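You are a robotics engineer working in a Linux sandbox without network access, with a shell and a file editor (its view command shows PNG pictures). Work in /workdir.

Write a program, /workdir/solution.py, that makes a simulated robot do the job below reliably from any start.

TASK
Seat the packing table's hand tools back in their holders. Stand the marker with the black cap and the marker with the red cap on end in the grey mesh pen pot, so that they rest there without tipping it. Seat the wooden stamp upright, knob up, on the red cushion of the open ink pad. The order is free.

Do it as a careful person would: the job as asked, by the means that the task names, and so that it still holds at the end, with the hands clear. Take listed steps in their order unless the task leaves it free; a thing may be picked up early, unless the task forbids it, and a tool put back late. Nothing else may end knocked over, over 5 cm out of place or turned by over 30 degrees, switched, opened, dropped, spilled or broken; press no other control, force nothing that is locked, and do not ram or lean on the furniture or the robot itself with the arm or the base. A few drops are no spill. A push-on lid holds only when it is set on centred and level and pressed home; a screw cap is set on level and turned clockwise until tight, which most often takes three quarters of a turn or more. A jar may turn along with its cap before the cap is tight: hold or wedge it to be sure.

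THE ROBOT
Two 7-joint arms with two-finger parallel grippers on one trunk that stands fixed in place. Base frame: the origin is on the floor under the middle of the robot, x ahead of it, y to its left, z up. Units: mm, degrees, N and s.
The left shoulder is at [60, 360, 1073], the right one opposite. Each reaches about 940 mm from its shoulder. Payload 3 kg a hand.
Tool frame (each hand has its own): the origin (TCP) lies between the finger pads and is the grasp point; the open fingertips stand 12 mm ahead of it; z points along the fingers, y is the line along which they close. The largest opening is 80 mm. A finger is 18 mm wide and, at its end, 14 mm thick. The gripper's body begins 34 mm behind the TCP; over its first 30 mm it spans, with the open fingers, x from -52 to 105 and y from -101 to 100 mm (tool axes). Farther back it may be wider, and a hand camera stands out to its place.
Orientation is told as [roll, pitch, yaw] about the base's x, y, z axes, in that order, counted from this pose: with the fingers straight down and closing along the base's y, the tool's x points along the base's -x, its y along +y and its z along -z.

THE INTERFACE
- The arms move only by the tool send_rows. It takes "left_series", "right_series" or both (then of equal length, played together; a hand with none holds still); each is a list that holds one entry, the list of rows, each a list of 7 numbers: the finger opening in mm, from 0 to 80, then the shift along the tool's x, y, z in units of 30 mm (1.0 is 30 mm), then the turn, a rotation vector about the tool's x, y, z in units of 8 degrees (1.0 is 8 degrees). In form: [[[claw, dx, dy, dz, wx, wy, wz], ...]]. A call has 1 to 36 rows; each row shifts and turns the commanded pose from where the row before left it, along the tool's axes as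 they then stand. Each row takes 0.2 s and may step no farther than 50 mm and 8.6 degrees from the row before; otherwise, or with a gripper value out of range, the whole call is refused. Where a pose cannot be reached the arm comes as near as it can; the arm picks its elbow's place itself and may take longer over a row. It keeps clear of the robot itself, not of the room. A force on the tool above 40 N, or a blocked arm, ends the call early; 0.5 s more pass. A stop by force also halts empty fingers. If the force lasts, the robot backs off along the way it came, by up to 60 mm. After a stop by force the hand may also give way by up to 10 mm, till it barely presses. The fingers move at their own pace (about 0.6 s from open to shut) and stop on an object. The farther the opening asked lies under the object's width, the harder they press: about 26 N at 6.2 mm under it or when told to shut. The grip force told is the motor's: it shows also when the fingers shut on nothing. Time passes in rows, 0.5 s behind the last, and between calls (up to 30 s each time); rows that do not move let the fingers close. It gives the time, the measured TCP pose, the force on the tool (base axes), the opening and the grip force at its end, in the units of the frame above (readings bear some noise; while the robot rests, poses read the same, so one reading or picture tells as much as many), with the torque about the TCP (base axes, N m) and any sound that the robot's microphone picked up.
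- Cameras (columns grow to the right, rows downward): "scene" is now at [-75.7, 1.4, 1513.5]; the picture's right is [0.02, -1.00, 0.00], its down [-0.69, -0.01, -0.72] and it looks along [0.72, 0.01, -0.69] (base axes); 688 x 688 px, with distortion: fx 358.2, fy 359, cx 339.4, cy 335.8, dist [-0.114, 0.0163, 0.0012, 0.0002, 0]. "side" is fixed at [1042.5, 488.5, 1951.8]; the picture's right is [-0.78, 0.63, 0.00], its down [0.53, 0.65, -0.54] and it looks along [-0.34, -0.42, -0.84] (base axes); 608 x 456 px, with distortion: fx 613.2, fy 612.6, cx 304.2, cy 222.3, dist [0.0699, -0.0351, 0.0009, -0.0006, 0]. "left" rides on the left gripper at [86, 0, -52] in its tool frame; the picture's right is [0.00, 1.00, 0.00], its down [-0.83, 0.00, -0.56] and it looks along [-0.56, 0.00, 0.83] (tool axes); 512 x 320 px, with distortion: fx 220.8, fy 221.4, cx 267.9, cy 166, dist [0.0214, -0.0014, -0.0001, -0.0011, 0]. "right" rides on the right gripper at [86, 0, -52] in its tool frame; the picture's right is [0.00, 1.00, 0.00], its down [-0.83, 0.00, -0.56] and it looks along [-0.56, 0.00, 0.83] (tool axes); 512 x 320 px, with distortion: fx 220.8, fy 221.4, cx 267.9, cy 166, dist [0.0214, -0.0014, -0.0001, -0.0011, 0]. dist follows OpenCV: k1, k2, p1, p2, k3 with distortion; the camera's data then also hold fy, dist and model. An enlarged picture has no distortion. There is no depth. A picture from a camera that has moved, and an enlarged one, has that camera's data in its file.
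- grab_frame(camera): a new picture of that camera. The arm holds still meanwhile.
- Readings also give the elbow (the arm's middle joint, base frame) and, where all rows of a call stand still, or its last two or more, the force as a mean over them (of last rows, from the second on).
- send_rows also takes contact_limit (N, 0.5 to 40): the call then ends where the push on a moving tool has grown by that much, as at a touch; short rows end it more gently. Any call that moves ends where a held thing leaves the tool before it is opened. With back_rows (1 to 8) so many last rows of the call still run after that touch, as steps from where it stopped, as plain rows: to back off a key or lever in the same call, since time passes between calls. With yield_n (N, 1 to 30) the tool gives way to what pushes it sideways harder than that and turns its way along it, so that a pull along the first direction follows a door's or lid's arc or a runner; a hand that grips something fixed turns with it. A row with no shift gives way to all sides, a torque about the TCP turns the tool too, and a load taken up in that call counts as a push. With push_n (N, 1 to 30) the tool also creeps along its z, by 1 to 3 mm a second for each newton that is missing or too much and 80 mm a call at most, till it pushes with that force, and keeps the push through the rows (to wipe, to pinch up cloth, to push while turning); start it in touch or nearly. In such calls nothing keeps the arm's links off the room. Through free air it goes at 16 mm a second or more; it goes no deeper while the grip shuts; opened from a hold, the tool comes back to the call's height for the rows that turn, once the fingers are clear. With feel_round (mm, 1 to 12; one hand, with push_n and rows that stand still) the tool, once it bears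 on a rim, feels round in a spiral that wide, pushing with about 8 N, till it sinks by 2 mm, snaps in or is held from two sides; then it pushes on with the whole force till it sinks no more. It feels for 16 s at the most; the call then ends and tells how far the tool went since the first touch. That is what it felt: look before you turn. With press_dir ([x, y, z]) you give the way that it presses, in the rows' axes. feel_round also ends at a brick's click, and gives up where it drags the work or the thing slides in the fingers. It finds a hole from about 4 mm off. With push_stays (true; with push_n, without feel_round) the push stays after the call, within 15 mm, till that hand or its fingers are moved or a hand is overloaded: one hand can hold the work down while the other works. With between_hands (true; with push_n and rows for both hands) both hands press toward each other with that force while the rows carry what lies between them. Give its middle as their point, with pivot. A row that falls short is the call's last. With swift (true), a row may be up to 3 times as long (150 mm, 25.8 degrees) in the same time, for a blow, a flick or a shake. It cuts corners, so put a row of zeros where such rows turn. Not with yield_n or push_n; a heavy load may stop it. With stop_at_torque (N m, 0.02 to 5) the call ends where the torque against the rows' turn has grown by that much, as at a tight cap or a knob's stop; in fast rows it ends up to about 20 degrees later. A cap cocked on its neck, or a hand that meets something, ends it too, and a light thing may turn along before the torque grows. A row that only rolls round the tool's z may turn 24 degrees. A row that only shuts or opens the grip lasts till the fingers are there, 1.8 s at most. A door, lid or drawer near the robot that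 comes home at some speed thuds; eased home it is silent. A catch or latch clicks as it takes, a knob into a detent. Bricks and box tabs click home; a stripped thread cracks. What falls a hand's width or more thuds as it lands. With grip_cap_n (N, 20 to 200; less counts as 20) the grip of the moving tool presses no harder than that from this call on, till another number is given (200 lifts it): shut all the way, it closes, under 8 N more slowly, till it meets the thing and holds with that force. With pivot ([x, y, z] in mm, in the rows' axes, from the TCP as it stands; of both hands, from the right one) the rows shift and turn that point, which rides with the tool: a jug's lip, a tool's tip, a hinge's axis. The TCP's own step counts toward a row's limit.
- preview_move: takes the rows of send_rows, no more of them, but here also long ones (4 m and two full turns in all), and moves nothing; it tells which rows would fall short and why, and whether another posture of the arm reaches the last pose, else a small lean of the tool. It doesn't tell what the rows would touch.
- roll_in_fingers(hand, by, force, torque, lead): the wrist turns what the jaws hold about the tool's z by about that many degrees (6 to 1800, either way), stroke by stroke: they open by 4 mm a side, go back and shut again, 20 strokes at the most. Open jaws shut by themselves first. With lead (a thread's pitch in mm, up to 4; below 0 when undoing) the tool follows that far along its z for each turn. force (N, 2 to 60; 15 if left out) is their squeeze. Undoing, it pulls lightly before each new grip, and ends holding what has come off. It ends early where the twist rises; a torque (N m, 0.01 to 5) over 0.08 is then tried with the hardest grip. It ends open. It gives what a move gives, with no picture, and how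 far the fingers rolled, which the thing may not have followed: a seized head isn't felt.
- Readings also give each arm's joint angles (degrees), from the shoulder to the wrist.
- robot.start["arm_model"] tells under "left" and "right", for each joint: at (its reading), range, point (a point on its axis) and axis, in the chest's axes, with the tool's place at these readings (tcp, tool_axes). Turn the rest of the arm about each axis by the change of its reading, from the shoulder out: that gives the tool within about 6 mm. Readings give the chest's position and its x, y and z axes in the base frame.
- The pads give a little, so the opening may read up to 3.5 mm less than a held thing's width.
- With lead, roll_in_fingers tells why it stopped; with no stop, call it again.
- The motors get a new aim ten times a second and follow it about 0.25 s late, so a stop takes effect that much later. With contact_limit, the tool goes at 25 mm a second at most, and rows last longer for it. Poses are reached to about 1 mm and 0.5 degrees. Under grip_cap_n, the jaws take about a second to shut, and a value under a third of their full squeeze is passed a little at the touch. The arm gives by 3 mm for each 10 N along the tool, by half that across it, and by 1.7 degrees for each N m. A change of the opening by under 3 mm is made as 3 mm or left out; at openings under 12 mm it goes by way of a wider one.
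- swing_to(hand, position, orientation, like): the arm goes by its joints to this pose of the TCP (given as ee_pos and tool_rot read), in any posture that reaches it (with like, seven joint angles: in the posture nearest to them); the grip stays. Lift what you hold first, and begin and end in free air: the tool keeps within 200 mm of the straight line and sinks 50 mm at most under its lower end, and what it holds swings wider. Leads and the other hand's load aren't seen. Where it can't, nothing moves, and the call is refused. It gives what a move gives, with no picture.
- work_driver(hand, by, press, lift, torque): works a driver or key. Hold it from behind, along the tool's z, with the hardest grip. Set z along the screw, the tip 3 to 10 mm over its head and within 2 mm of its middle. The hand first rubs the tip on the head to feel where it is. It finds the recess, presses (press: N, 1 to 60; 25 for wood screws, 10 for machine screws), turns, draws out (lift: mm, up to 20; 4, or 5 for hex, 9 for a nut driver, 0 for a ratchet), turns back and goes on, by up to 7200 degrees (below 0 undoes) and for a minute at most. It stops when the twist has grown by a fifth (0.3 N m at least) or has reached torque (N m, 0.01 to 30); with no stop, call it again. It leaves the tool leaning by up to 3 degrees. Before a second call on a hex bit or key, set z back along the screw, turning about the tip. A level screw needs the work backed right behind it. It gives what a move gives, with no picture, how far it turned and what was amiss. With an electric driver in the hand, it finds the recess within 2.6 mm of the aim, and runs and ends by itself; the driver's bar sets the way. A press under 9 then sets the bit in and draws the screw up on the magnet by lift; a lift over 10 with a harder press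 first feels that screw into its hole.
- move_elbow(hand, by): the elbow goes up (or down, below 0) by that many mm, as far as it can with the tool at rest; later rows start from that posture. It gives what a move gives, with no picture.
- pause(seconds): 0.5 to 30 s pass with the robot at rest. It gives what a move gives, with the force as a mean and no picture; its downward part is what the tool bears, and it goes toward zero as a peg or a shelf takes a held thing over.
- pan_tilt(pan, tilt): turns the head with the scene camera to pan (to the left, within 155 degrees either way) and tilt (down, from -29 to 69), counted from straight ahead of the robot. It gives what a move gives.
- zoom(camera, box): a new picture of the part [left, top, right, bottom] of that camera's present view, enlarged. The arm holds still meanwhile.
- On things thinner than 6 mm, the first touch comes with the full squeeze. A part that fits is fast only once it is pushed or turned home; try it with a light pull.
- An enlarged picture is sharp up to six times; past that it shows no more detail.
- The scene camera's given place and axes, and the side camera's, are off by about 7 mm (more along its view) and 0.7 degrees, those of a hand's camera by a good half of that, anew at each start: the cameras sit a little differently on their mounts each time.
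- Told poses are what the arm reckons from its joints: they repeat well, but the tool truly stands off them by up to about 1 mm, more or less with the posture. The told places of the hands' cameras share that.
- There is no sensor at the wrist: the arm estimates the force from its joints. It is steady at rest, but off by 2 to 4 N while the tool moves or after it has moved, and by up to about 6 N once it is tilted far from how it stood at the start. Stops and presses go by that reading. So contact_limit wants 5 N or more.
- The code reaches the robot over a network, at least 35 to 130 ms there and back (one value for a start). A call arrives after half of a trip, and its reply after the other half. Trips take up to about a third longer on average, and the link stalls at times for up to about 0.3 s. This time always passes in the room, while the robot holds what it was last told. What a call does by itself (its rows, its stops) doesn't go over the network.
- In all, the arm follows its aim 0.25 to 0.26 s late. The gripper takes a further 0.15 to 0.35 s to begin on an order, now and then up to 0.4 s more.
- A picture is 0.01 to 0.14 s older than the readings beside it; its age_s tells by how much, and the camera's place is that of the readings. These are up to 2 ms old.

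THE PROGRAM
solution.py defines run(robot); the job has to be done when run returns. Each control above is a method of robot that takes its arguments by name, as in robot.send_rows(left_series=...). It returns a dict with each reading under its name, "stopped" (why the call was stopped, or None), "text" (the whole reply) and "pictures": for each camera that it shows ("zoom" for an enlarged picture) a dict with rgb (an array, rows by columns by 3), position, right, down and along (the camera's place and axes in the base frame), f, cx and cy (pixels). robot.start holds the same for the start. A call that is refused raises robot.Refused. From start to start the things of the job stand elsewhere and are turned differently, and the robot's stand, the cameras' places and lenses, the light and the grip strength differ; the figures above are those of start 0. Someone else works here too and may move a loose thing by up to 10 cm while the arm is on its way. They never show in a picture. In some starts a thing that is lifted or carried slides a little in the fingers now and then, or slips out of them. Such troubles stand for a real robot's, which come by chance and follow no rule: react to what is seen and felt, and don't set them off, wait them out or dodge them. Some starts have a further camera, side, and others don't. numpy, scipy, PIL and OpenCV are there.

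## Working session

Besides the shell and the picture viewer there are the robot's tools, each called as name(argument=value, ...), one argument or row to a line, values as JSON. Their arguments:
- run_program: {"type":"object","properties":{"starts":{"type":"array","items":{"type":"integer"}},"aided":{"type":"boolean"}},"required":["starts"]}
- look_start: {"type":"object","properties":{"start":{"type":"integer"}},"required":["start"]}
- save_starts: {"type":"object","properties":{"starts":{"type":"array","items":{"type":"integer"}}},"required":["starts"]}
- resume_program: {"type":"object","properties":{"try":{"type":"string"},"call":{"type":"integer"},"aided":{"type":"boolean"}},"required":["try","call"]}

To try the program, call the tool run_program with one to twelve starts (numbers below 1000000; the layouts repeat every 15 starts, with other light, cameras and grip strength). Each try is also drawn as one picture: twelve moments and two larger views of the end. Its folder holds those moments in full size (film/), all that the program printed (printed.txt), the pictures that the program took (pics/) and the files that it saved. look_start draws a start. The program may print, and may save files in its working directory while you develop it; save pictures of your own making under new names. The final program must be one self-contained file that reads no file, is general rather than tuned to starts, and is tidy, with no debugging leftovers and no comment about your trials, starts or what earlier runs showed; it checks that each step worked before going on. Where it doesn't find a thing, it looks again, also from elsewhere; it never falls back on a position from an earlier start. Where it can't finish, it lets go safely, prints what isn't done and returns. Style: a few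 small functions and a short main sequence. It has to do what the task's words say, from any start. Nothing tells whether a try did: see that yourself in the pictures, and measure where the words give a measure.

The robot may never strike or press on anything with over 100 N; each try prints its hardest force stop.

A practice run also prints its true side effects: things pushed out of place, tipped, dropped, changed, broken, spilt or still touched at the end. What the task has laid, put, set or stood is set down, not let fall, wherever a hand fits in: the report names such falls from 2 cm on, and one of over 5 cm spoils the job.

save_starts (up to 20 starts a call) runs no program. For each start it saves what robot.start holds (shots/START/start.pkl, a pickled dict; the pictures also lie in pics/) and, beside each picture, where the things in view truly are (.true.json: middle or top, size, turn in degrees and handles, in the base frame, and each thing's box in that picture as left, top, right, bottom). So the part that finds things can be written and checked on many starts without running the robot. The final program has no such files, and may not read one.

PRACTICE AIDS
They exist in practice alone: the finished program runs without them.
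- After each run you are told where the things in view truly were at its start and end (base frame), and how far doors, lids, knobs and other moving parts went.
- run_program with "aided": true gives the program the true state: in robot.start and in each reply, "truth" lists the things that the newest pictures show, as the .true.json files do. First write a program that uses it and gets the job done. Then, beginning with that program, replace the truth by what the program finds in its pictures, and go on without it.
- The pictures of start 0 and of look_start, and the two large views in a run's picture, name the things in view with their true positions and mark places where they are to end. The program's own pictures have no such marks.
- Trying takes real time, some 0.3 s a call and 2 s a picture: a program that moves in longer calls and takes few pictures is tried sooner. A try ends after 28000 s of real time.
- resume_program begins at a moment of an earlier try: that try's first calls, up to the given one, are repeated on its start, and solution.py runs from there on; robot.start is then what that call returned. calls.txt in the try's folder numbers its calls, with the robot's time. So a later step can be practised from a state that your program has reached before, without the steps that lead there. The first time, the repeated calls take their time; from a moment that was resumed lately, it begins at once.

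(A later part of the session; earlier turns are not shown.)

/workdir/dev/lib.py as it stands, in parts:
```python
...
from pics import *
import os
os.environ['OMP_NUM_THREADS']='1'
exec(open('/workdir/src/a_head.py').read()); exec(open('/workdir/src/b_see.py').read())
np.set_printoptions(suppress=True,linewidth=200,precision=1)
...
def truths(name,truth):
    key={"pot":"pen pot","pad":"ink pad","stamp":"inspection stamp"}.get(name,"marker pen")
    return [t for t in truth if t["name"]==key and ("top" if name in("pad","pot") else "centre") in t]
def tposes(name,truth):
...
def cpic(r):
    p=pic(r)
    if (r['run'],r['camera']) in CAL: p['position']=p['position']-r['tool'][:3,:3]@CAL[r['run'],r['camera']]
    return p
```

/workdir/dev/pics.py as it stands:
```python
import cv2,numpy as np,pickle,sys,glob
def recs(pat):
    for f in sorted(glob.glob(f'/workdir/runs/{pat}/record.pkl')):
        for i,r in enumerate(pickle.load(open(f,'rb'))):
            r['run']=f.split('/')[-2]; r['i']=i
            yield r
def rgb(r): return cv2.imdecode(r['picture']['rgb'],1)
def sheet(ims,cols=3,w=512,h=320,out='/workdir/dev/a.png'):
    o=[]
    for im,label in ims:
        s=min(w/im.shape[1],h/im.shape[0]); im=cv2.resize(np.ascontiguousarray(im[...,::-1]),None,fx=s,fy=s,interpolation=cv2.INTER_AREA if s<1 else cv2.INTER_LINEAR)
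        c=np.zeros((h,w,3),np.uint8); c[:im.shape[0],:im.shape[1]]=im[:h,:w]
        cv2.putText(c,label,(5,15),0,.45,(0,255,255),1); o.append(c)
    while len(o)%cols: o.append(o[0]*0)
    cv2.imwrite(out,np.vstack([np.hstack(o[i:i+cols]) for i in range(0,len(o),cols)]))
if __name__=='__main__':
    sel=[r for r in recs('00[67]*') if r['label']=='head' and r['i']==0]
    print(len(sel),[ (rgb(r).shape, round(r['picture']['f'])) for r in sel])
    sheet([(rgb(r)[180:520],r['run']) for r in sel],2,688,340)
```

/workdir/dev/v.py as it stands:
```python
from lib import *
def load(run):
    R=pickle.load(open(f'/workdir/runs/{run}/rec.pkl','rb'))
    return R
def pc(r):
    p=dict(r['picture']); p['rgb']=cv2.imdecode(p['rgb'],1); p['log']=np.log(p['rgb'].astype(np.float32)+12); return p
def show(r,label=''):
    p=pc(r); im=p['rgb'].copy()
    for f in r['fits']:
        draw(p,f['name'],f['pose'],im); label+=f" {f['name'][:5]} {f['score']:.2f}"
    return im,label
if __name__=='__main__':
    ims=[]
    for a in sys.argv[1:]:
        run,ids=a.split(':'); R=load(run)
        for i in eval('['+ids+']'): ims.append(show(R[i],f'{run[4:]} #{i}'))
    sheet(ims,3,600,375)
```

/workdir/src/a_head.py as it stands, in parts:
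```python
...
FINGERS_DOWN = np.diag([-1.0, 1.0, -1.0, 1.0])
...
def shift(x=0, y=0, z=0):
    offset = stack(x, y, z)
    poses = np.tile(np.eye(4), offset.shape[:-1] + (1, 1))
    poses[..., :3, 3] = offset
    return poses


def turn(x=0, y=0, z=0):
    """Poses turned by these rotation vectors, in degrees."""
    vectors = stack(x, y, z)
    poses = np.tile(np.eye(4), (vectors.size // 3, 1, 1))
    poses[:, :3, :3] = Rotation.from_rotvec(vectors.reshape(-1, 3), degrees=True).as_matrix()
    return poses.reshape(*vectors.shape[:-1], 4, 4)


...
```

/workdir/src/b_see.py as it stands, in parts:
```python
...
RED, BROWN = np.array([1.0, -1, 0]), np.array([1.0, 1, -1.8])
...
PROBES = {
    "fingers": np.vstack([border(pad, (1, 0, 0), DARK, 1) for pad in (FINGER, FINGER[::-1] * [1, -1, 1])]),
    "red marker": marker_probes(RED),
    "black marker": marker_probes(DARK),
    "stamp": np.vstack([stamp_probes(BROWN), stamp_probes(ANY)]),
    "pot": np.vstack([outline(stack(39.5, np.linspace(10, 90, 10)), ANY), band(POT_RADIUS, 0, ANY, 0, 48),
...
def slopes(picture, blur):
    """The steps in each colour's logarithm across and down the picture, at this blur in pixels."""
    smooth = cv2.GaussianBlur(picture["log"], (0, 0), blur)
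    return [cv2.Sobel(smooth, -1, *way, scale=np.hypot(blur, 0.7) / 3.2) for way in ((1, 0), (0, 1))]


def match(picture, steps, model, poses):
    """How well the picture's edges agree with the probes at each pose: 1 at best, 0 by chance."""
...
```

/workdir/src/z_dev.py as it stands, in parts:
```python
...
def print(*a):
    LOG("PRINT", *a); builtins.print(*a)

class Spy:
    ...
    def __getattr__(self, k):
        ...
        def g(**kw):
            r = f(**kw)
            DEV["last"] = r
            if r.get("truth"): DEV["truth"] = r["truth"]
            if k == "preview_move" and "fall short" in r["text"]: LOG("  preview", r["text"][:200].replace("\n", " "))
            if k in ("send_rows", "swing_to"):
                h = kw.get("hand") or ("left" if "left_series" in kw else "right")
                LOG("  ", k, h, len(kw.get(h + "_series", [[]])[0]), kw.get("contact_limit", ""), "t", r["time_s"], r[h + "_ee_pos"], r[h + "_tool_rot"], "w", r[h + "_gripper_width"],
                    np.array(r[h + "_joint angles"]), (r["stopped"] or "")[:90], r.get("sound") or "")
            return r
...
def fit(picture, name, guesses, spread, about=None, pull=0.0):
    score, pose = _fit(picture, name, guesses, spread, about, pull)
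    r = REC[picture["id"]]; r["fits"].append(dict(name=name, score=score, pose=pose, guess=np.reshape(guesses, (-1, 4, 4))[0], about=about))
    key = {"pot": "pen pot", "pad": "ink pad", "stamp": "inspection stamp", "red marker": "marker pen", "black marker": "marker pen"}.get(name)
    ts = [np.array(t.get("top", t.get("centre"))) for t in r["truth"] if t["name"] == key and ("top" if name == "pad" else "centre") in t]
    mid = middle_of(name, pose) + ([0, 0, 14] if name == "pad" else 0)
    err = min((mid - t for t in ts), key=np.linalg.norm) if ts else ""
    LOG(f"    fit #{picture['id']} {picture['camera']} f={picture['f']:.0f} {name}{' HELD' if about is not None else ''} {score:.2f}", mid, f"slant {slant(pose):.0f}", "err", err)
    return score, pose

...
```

View /workdir/dev/a.png

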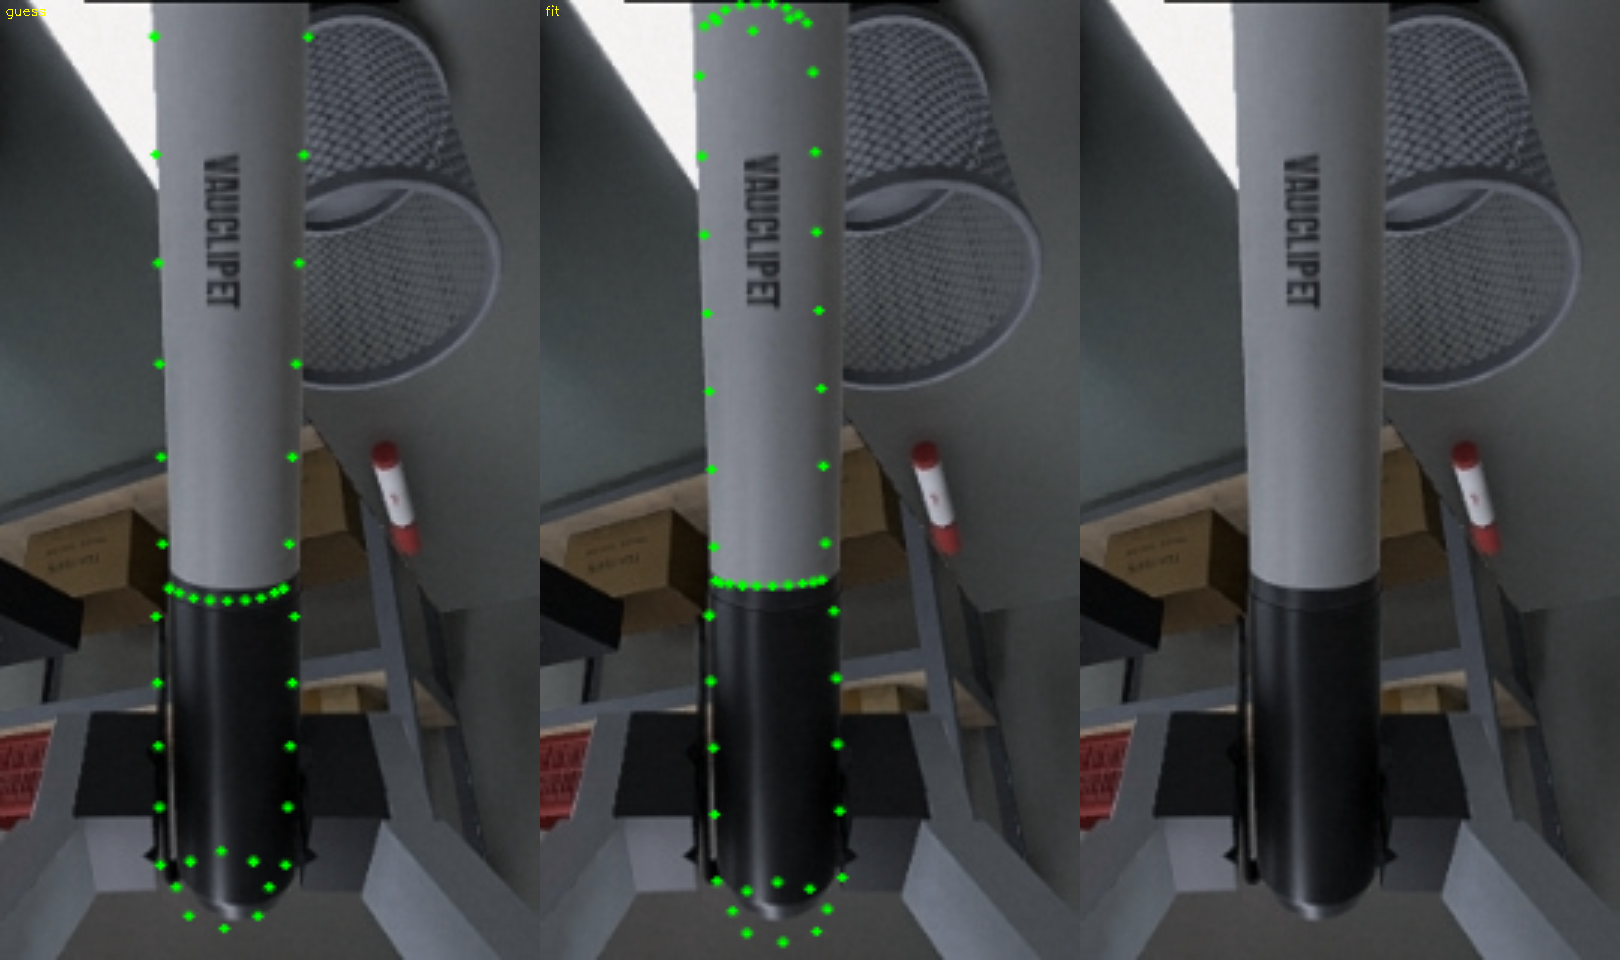

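```bash
cd /workdir/dev && python - <<'E'
s=open('lib.py').read()
s=s.replace("    return p\ndef truths","    p['log']=np.log(p['rgb'].astype(np.float32)+12)\n    return p\ndef truths")
s=s.replace("import os\nos.environ['OMP_NUM_THREADS']='1'\n","")
s="import os\nos.environ['OMP_NUM_THREADS']='1'; os.environ['OPENBLAS_NUM_THREADS']='1'\n"+s
open('lib.py','w').write(s)
E
cat > held_set.py <<'E'
from v import *
D=[]
def add(tag,p,n,T,truth):
    G=sorted(tposes(n,truth),key=lambda g:np.linalg.norm(g[:3,3]-T[:3,3]))
    if not G: return
    if n=='stamp' and truths(n,truth)[0]['tilt']>2: return
    G=[g for g in G if np.linalg.norm(g[:3,3]-G[0][:3,3])<1]
    if n!='stamp':
        # the right one of the two tilts passes nearest the TCP
        G=[min(G,key=lambda g:np.linalg.norm((np.linalg.inv(g)@T)[:2,3]))]
        G=[g@turn(a) for g in G for a in (0,180)]
    g=max(G,key=lambda g:match(p,slopes(p,4),PROBES[n],g[None])[0])
    h=np.linalg.inv(T)@g; loc=np.linalg.inv(h)[:3,3]
    if np.linalg.norm(loc[:2])>15: return
    if n!='stamp' and (abs(h[2,2])<.3 or abs(loc[2])<35): return
    q=dict(p); del q['log']
    D.append(dict(tag=tag,p=q,n=n,T=T,g=g,h=h,loc=loc))
seen=set()
for r in recs('00[67]*'):
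    if r['label']=='held':
        k=(r['run'],r['name'],tuple(np.round(r['tool'][:3,3]/30)))
        if k in seen: continue
        seen.add(k)
        n=r['name']; p=cpic(r)
        if n!='stamp':
            n='red marker' if ((p['log'][:,230:305]@RED)>.5).sum()>500 else 'black marker'
        add(f"{r['run'][4:]} {r['i']}",p,n,r['tool'],r['truth'])
for f in sorted(glob.glob('/workdir/runs/*/rec.pkl')):
    run=f.split('/')[-2]
    for i,r in enumerate(load(run)):
        for x in r['fits']:
            if x['about'] is not None and x['name']!='fingers' and r['truth']:
                p=pc(r); C=np.eye(4); C[:3,:3]=np.transpose([p['right'],p['down'],p['along']])
                R_=C[:3,:3]@np.linalg.inv(np.transpose([[0,1,0],[-.8278,0,-.561],[-.561,0,.8278]]))
                T=r.get('tool')
                if T is None:
                    l=[l for l in open(f.replace('rec.pkl','log.txt')).read().split(f'fit #{i} ')[0].split('\n') if 'send_rows' in l][-1]
                    import re; a,b=[eval(v) for v in re.findall(r'\[[^\]]*,[^\]]*\]',l)[:2]]
                    T=shift(*a)@turn(z=b[2])@turn(y=b[1])@turn(b[0])@FINGERS_DOWN
                add(f'{run} #{i}',p,x['name'],T,r['truth'])
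pickle.dump(D,open('held.pkl','wb'))
for d in D:
    if d['n']!='stamp': print(d['tag'],d['n'],d['loc'],round(np.degrees(np.arctan(d['h'][0,2]/d['h'][2,2]))),end=' | ')
print(len(D))
E
python held_set.py
```

```text
start0 28 red marker [ -7.8   1.2 -48. ] 56 | start0 29 red marker [ -1.5   7.8 -48.8] 55 | start0 31 red marker [ -1.4   7.7 -49.4] 55 | start0 43 black marker [ -7.1   1.7 -49.9] 50 | start0 44 black marker [ -7.2   0.9 -53.1] 45 | start0 46 black marker [ -7.5   0.3 -52.9] 47 | start1 54 red marker [-6.8 -1.  50.4] 45 | start1 55 red marker [-7.5  0.6 49.9] 45 | start1 57 red marker [ 6.4  5.1 49.6] 45 | start2 47 black marker [ -7.9   1.3 -49.6] 46 | start2 48 black marker [ -6.1   0.8 -49.5] 45 | start2 50 black marker [  1.1   6.6 -49.6] 45 | start3 54 black marker [-9.3  0.1 49.1] 52 | start3 55 black marker [-11.    0.4  48.4] 52 | start3 57 black marker [-10.8  -3.9  50. ] 52 | start3 69 red marker [-6.7  1.8 49.1] 45 | start3 70 red marker [-6.6 -0.1 48. ] 45 | start3 72 red marker [-6.5  1.2 48.7] 45 | start4 32 black marker [-6.3 -0.3 49.5] 49 | start4 33 black marker [-7.6 -0.9 50.6] 50 | start4 35 black marker [-4.7 -4.7 49.1] 50 | start4 101 red marker [ -7.1   0.6 -50.2] 46 | start4 102 red marker [ -6.1   1.6 -49.1] 45 | start4 104 red marker [ -2.7  -5.7 -50. ] 45 | start5 45 black marker [-6.3 -0.5 48. ] 45 | start5 46 black marker [-7.2 -0.4 48.4] 45 | start5 48 black marker [-7.  -0.5 48.6] 45 | start6 53 black marker [ -6.1   1.7 -50.2] 45 | start6 54 black marker [ -7.    0.3 -50.1] 45 | start6 56 black marker [  7.2   2.2 -50.2] 45 | start7 32 black marker [-5.8  0.4 49.3] 44 | start7 33 black marker [-6.9  0.6 48.5] 45 | start7 35 black marker [ 4.5 -5.6 48.9] 45 | start8 58 black marker [-6.2  0.3 49. ] 45 | start8 59 black marker [-7.7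 -0.3 50.2] 45 | start8 61 black marker [-6.2  0.1 49.9] 45 | start8 73 red marker [ -4.5   2.  -50.4] 44 | start8 74 red marker [ -6.3   1.6 -50.9] 45 | start8 76 red marker [ -5.1  -4.2 -50.7] 45 | 009_start0 #42 black marker [ -2.7  -1.4 -64.6] 12 | 009_start0 #44 black marker [  4.3  -1.8 -64.1] 19 | 009_start0 #67 red marker [  6.7   0.2 -56.3] 45 | 009_start3 #53 black marker [-6.7  0.6 51.1] 70 | 009_start3 #55 black marker [-6.4 -0.3 51.1] 70 | 009_start3 #56 black marker [-6.6 -0.2 51.1] 70 | 009_start3 #58 black marker [-6.8 -0.1 50.8] 71 | 009_start3 #126 black marker [-7.5  0.2 57.9] 50 | 009_start3 #128 black marker [ 5.2 -3.7 58.4] 48 | 009_start3 #148 red marker [-6.6 -0.6 56.7] 45 | 009_start3 #150 red marker [ 3.4  4.  56.8] 44 | 72
```

```bash
cd /workdir && grep -v "fit #.*\(carton\|scene\)" runs/009_start0/log.txt | cut -c1-200 | sed -n '/STEP stamp/,$p' | grep -v swing_to | head -90; cd dev; python v.py 009_start0:40,41,42,43,44,67,68,69,70
```

```text
PRINT STEP stamp right final [ 784. -480.  825.   -6.  -29.  -12.] [672. 261. 839.  20. -22.  43.]
   send_rows right 15  t 43.4 [716.7, -464.3, 919.0] [0.2, -30.0, -11.8] w 51.9 [ -9.  24.  -1. 122.  -8.   4.  10.]  
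    fit #27 right f=221 stamp 0.47 [ 785. -483.  798.] slant 0 err [ 2. -2. -0.]
   send_rows right 3  t 45.7 [784.1, -483.5, 918.9] [-0.3, -30.0, -13.3] w 51.9 [ -9.  33.  -2. 106.  -7.  11.  10.]  
   send_rows right 4 8 t 48.5 [784.3, -482.8, 864.9] [0.1, -30.1, -13.9] w 51.9 [ -8.  40.  -2. 105.  -7.   6.  11.]  
    fit #28 right f=221 stamp 0.53 [ 784. -482.  798.] slant 0 err [ 1. -1. -0.]
   send_rows right 1  t 50.5 [784.3, -482.1, 865.0] [0.0, -30.1, -10.5] w 51.9 [-11.  40.   1. 105.  -7.   6.   7.]  
   send_rows right 3 8 t 52.9 [783.6, -482.4, 825.3] [0.0, -29.6, -10.6] w 51.9 [-11.  44.   0. 103.  -7.   3.   7.]  
   send_rows right 1  t 54.2 [783.3, -482.5, 825.7] [-0.1, -29.6, -10.6] w 28.5 [-11.  44.   0. 103.  -7.   3.   7.]  
   send_rows right 29  t 60.8 [675.7, 201.3, 902.1] [0.1, -30.0, 42.8] w 28.5 [ 34.  52.  10.  76. -15.  23.   8.]  
    fit #29 right f=221 stamp HELD 0.54 [675. 201. 874.] slant 1 err [ 0.  0. -1.]
    fit #30 right f=221 pad 0.71 [675. 254. 774.] slant 0 err [1. 1. 0.]
   send_rows right 5  t 64.1 [675.5, 254.6, 855.0] [-1.6, -29.1, 46.3] w 28.5 [ 40.  67.   9.  55. -15.  30.   7.]  
    fit #31 right f=221 stamp HELD 0.52 [674. 255. 828.] slant 2 err [-0.  0. -1.]
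   send_rows right 2  t 66.2 [676.3, 253.8, 856.3] [-3.8, -28.4, 45.4] w 28.5 [ 41.  67.   7.  54. -16.  32.  10.]  
   send_rows right 1  t 67.1 [676.4, 253.5, 856.6] [-3.7, -28.4, 45.9] w 28.5 [ 41.  67.   7.  54. -16.  31.   9.]  
   send_rows right 3 6 t 68.9 [675.9, 254.5, 838.5] [-3.8, -28.4, 45.9] w 28.5 [ 42.  69.   7.  52. -16.  31.   9.] stopped in row 3 (right hand): the force on the tool changed by as much as was asked
   send_rows right 1  t 70.2 [676.0, 253.6, 838.4] [-3.7, -28.4, 45.9] w 52.5 [ 41.  69.   7.  53. -16.  30.   9.]  
   send_rows right 6  t 72.0 [676.0, 254.4, 1029.9] [-3.7, -28.3, 45.9] w 52.5 [ 41.  54.   9.  52. -14.  46.   6.]  
   send_rows right 1  t 73.3 [676.2, 254.3, 1030.1] [-3.7, -28.4, 45.5] w 80.1 [ 41.  54.   9.  52. -14.  46.   7.]  
SURVEY {'carton': ([871.0, -330.0, 760.0], 0), 'pad': ([673.0, 256.0, 760.0], 0), 'pot': ([734.0, 59.0, 809.0], 0), 'stamp': ([673.0, 256.0, 812.0], 0), 'red marker': ([740.0, -241.0, 769.0], 90), 'bl
PRINT STEP black marker right final [ 641. -117.  776.   38.   11.  -74.] [743.  61. 888. -13. -48. -15.]
   send_rows right 27  t 90.6 [650.9, -149.5, 877.0] [0.2, 40.1, -74.1] w 37.8 [ -1.  33.  13. 106.  42.  54.  56.]  
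    fit #40 right f=221 pot 0.26 [731.  53. 809.] slant 0 err [ 1. -4.  0.]
    fit #40 right f=221 red marker 0.12 [ 665. -189.  769.] slant 90 err [-72.  54.   0.]
    fit #40 right f=221 black marker 0.72 [627. -67. 769.] slant 90 err [ 1. -3.  0.]
   send_rows right 1  t 93.9 [640.7, -121.9, 876.6] [0.1, 39.9, -75.5] w 37.8 [  1.  32.  14. 108.  44.  51.  58.]  
   send_rows right 5 8 t 96.9 [640.7, -120.3, 816.3] [0.1, 40.0, -75.6] w 37.8 [  1.  39.  15. 106.  45.  46.  54.]  
    fit #41 right f=221 black marker 0.72 [626. -66. 769.] slant 90 err [ 0. -2.  0.]
   send_rows right 1  t 98.7 [639.8, -120.4, 816.6] [0.1, 40.0, -75.6] w 37.8 [  1.  39.  15. 106.  45.  46.  54.]  
   send_rows right 3 8 t 100.9 [640.2, -119.8, 776.1] [0.1, 40.0, -75.6] w 37.8 [  0.  44.  16. 104.  44.  44.  52.]  
   send_rows right 1  t 102.2 [640.3, -119.8, 776.0] [-0.5, 40.1, -76.0] w 16.2 [  0.  44.  16. 104.  44.  44.  52.]  
   send_rows right 24  t 107.7 [697.5, 27.2, 1014.3] [0.0, -20.4, -15.2] w 13.8 [ 40.  32.  -8.  87. -15.  49.  58.]  
    fit #42 right f=221 black marker HELD 0.58 [701.  25. 953.] slant 4 err [-3. -2.  3.]
    fit #43 right f=221 pot 0.47 [735.  55. 809.] slant 0 err [ 5. -2.  0.]
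   send_rows right 7  t 111.4 [743.0, 57.5, 999.5] [0.0, -23.7, -15.0] w 13.8 [ 40.  43.  -8.  70. -15.  52.  58.]  
    fit #44 right f=221 black marker HELD 0.63 [752.  55. 938.] slant 2 err [-1. -2.  2.]
   send_rows right 6  t 114.0 [741.2, 59.3, 999.4] [-0.7, -25.8, -14.7] w 13.8 [ 42.  43. -10.  72. -17.  50.  60.]  
   send_rows right 1  t 114.8 [740.0, 58.7, 999.3] [-0.7, -25.8, -14.6] w 13.8 [ 42.  42. -10.  72. -18.  50.  60.]  
   send_rows right 9 6 t 120.0 [740.9, 58.4, 895.2] [-0.7, -25.8, -14.7] w 13.8 [ 42.  50. -10.  75. -19.  41.  64.] stopped in row 9 (right hand): the force on the tool changed by as much as was aske
   send_rows right 1  t 121.3 [740.8, 58.4, 895.1] [-0.7, -25.8, -14.7] w 37.8 [ 42.  50. -11.  75. -19.  41.  64.]  
   send_rows right 4  t 122.7 [741.0, 58.9, 1029.2] [-1.3, -25.4, -14.3] w 37.8 [ 42.  42. -10.  69. -17.  55.  58.]  
   send_rows right 1  t 124.5 [740.8, 58.7, 1030.3] [-1.2, -25.5, -14.3] w 80.1 [ 42.  42. -10.  69. -17.  55.  58.]  
SURVEY {'carton': ([870.0, -330.0, 760.0], 0), 'pad': ([673.0, 256.0, 760.0], 0), 'pot': ([734.0, 59.0, 809.0], 0), 'stamp': ([673.0, 256.0, 812.0], 0), 'red marker': ([740.0, -241.0, 769.0], 90), 'bl
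PRINT STEP red marker right final [ 685. -227.  776.   -9.  -34.  166.] [711.  59. 888.  -0. -55.   0.]
   send_rows right 28  t 143.3 [662.4, -220.1, 883.4] [-0.3, 34.8, 165.4] w 37.8 [ 13.  23.  -4. 122. -79.  12. -80.]  
    fit #53 right f=221 red marker 0.78 [ 736. -244.  769.] slant 90 err [-1. -1.  0.]
   send_rows right 1  t 145.1 [681.4, -230.6, 882.6] [0.4, 35.1, 165.6] w 37.8 [ 12.  25.  -4. 120. -77.  12. -83.]  
   send_rows right 5 8 t 148.4 [681.9, -228.5, 817.0] [-0.1, 35.0, 164.9] w 37.8 [ 15.  34.  -7. 114. -91.  10. -67.]  
    fit #54 right f=221 red marker 0.66 [ 738. -175.  769.] slant 90 err [-1. -2. -1.]
PRINT Looking again: the red marker has been moved
   send_rows right 7  t 151.4 [682.0, -228.9, 1029.2] [-0.1, 35.0, 164.9] w 37.8 [   5.    8.    7.  124.  -46.   22. -114.]  
   send_rows right 1  t 153.1 [682.6, -229.1, 1030.1] [-0.1, 35.0, 164.9] w 80.1 [   5.    8.    7.  124.  -46.   22. -114.]  
SURVEY {'carton': ([871.0, -330.0, 760.0], 0), 'pad': ([673.0, 256.0, 760.0], 0), 'pot': ([734.0, 59.0, 809.0], 0), 'stamp': ([673.0, 256.0, 812.0], 0), 'red marker': ([741.0, -173.0, 769.0], 90), 'bl
PRINT STEP red marker left final [ 686. -163.  776.   -8.  -44. -190.] [711.  59. 888.  -0. -45.   0.]
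   send_rows left 32  t 171.7 [644.2, -155.1, 868.0] [0.2, 45.0, 170.4] w 37.8 [ 31.  47.  13.  88. -86.  28. -79.]  
    fit #63 left f=221 red marker 0.81 [ 737. -174.  769.] slant 90 err [-2. -1. -1.]
   send_rows left 2  t 173.6 [682.2, -164.0, 868.0] [0.0, 44.7, 169.3] w 37.8 [ 30.  53.  14.  79. -81.  28. -88.]  
   send_rows left 4 8 t 176.3 [681.3, -164.2, 815.3] [0.1, 45.3, 169.4] w 37.8 [ 32.  59.  11.  75. -85.  26. -82.]  
    fit #64 left f=221 red marker 0.76 [ 738. -174.  769.] slant 90 err [-1. -1. -1.]
   send_rows left 1  t 178.1 [683.2, -163.3, 815.6] [-0.6, 44.7, 168.9] w 37.8 [ 32.  59.  12.  75. -84.  26. -84.]  
   send_rows left 3 8 t 180.3 [682.6, -164.0, 776.0] [0.0, 45.3, 169.3] w 37.8 [ 33.  64.  10.  71. -87.  25. -80.]  
   send_rows left 1  t 181.5 [682.6, -164.0, 776.0] [0.0, 45.3, 169.3] w 15.9 [ 33.  64.  10.  71. -87.  25. -80.]  
   send_rows left 36  t 189.6 [656.2, -22.0, 894.8] [13.6, -19.2, -41.1] w 15.9 [ 21.  34.  13. 104. -40.  27.  25.]  
   send_rows left 9  t 192.0 [680.2, 15.3, 1014.3] [-0.3, -17.8, -0.1] w 15.9 [ 17.  25.  16.  99. -22.  44.  44.]  
    fit #65 left f=221 red marker HELD 0.68 [662.  16. 960.] slant 27 err [ 1.  1. -1.]
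    fit #66 left f=221 pot 0.37 [729.  58. 809.] slant 0 err [-1.  1.  0.]
    fit #66 left f=221 black marker 0.65 [745.  53. 834.] slant 0 err [-3. -3.  3.]
   send_rows left 7  t 196.6 [704.3, 58.2, 1041.3] [0.2, -44.8, 0.3] w 15.9 [ 26.  18.  -2. 110. -60.  19.  77.]  
    fit #67 left f=221 red marker HELD 0.67 [713.  58. 985.] slant 0 err [ 2.  0. -0.]
   send_rows left 8  t 199.5 [705.4, 58.2, 1040.2] [0.1, -44.7, -0.1] w 15.9 [ 26.  19.  -2. 110. -60.  19.  76.]  
   send_rows left 1  t 200.4 [705.4, 58.3, 1039.8] [0.2, -44.7, -0.1] w 15.9 [ 26.  19.  -2. 110. -60.  19.  76.]  
   send_rows left 12 6 t 207.4 [704.4, 59.0, 890.3] [0.7, -44.4, -0.6] w 15.9 [ 33.  35. -12. 104. -86.  11. 107.] stopped in row 12 (left hand): the force on the tool changed by as much as was asked;
   send_rows left 1  t 208.7 [704.4, 59.0, 890.2] [0.7, -44.4, -0.6] w 38.1 [ 33.  35. -12. 104. -86.  11. 107.]  
   send_rows left 4  t 210.1 [704.4, 59.8, 1030.1] [0.8, -44.3, -0.6] w 38.1 [ 26.  19.  -3. 110. -61.  18.  77.]  
   send_rows left 1  t 212.0 [704.3, 59.1, 1029.6] [0.8, -44.4, -0.6] w 80.1 [ 27.  19.  -3. 110. -61.  18.  77.]  
    fit #79 left f=862 black marker 0.68 [744.  59. 834.] slant 0 err [-4.  3.  3.]
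SURVEY {'carton': ([870.0, -330.0, 760.0], 0), 'pad': ([673.0, 256.0, 760.0], 0), 'pot': ([734.0, 59.0, 809.0], 0), 'stamp': ([673.0, 256.0, 812.0], 0), 'red marker': ([707.0, 63.0, 834.0], 0), 'black
PRINT Done: both markers stand in the pot and the stamp sits on the pad.
```

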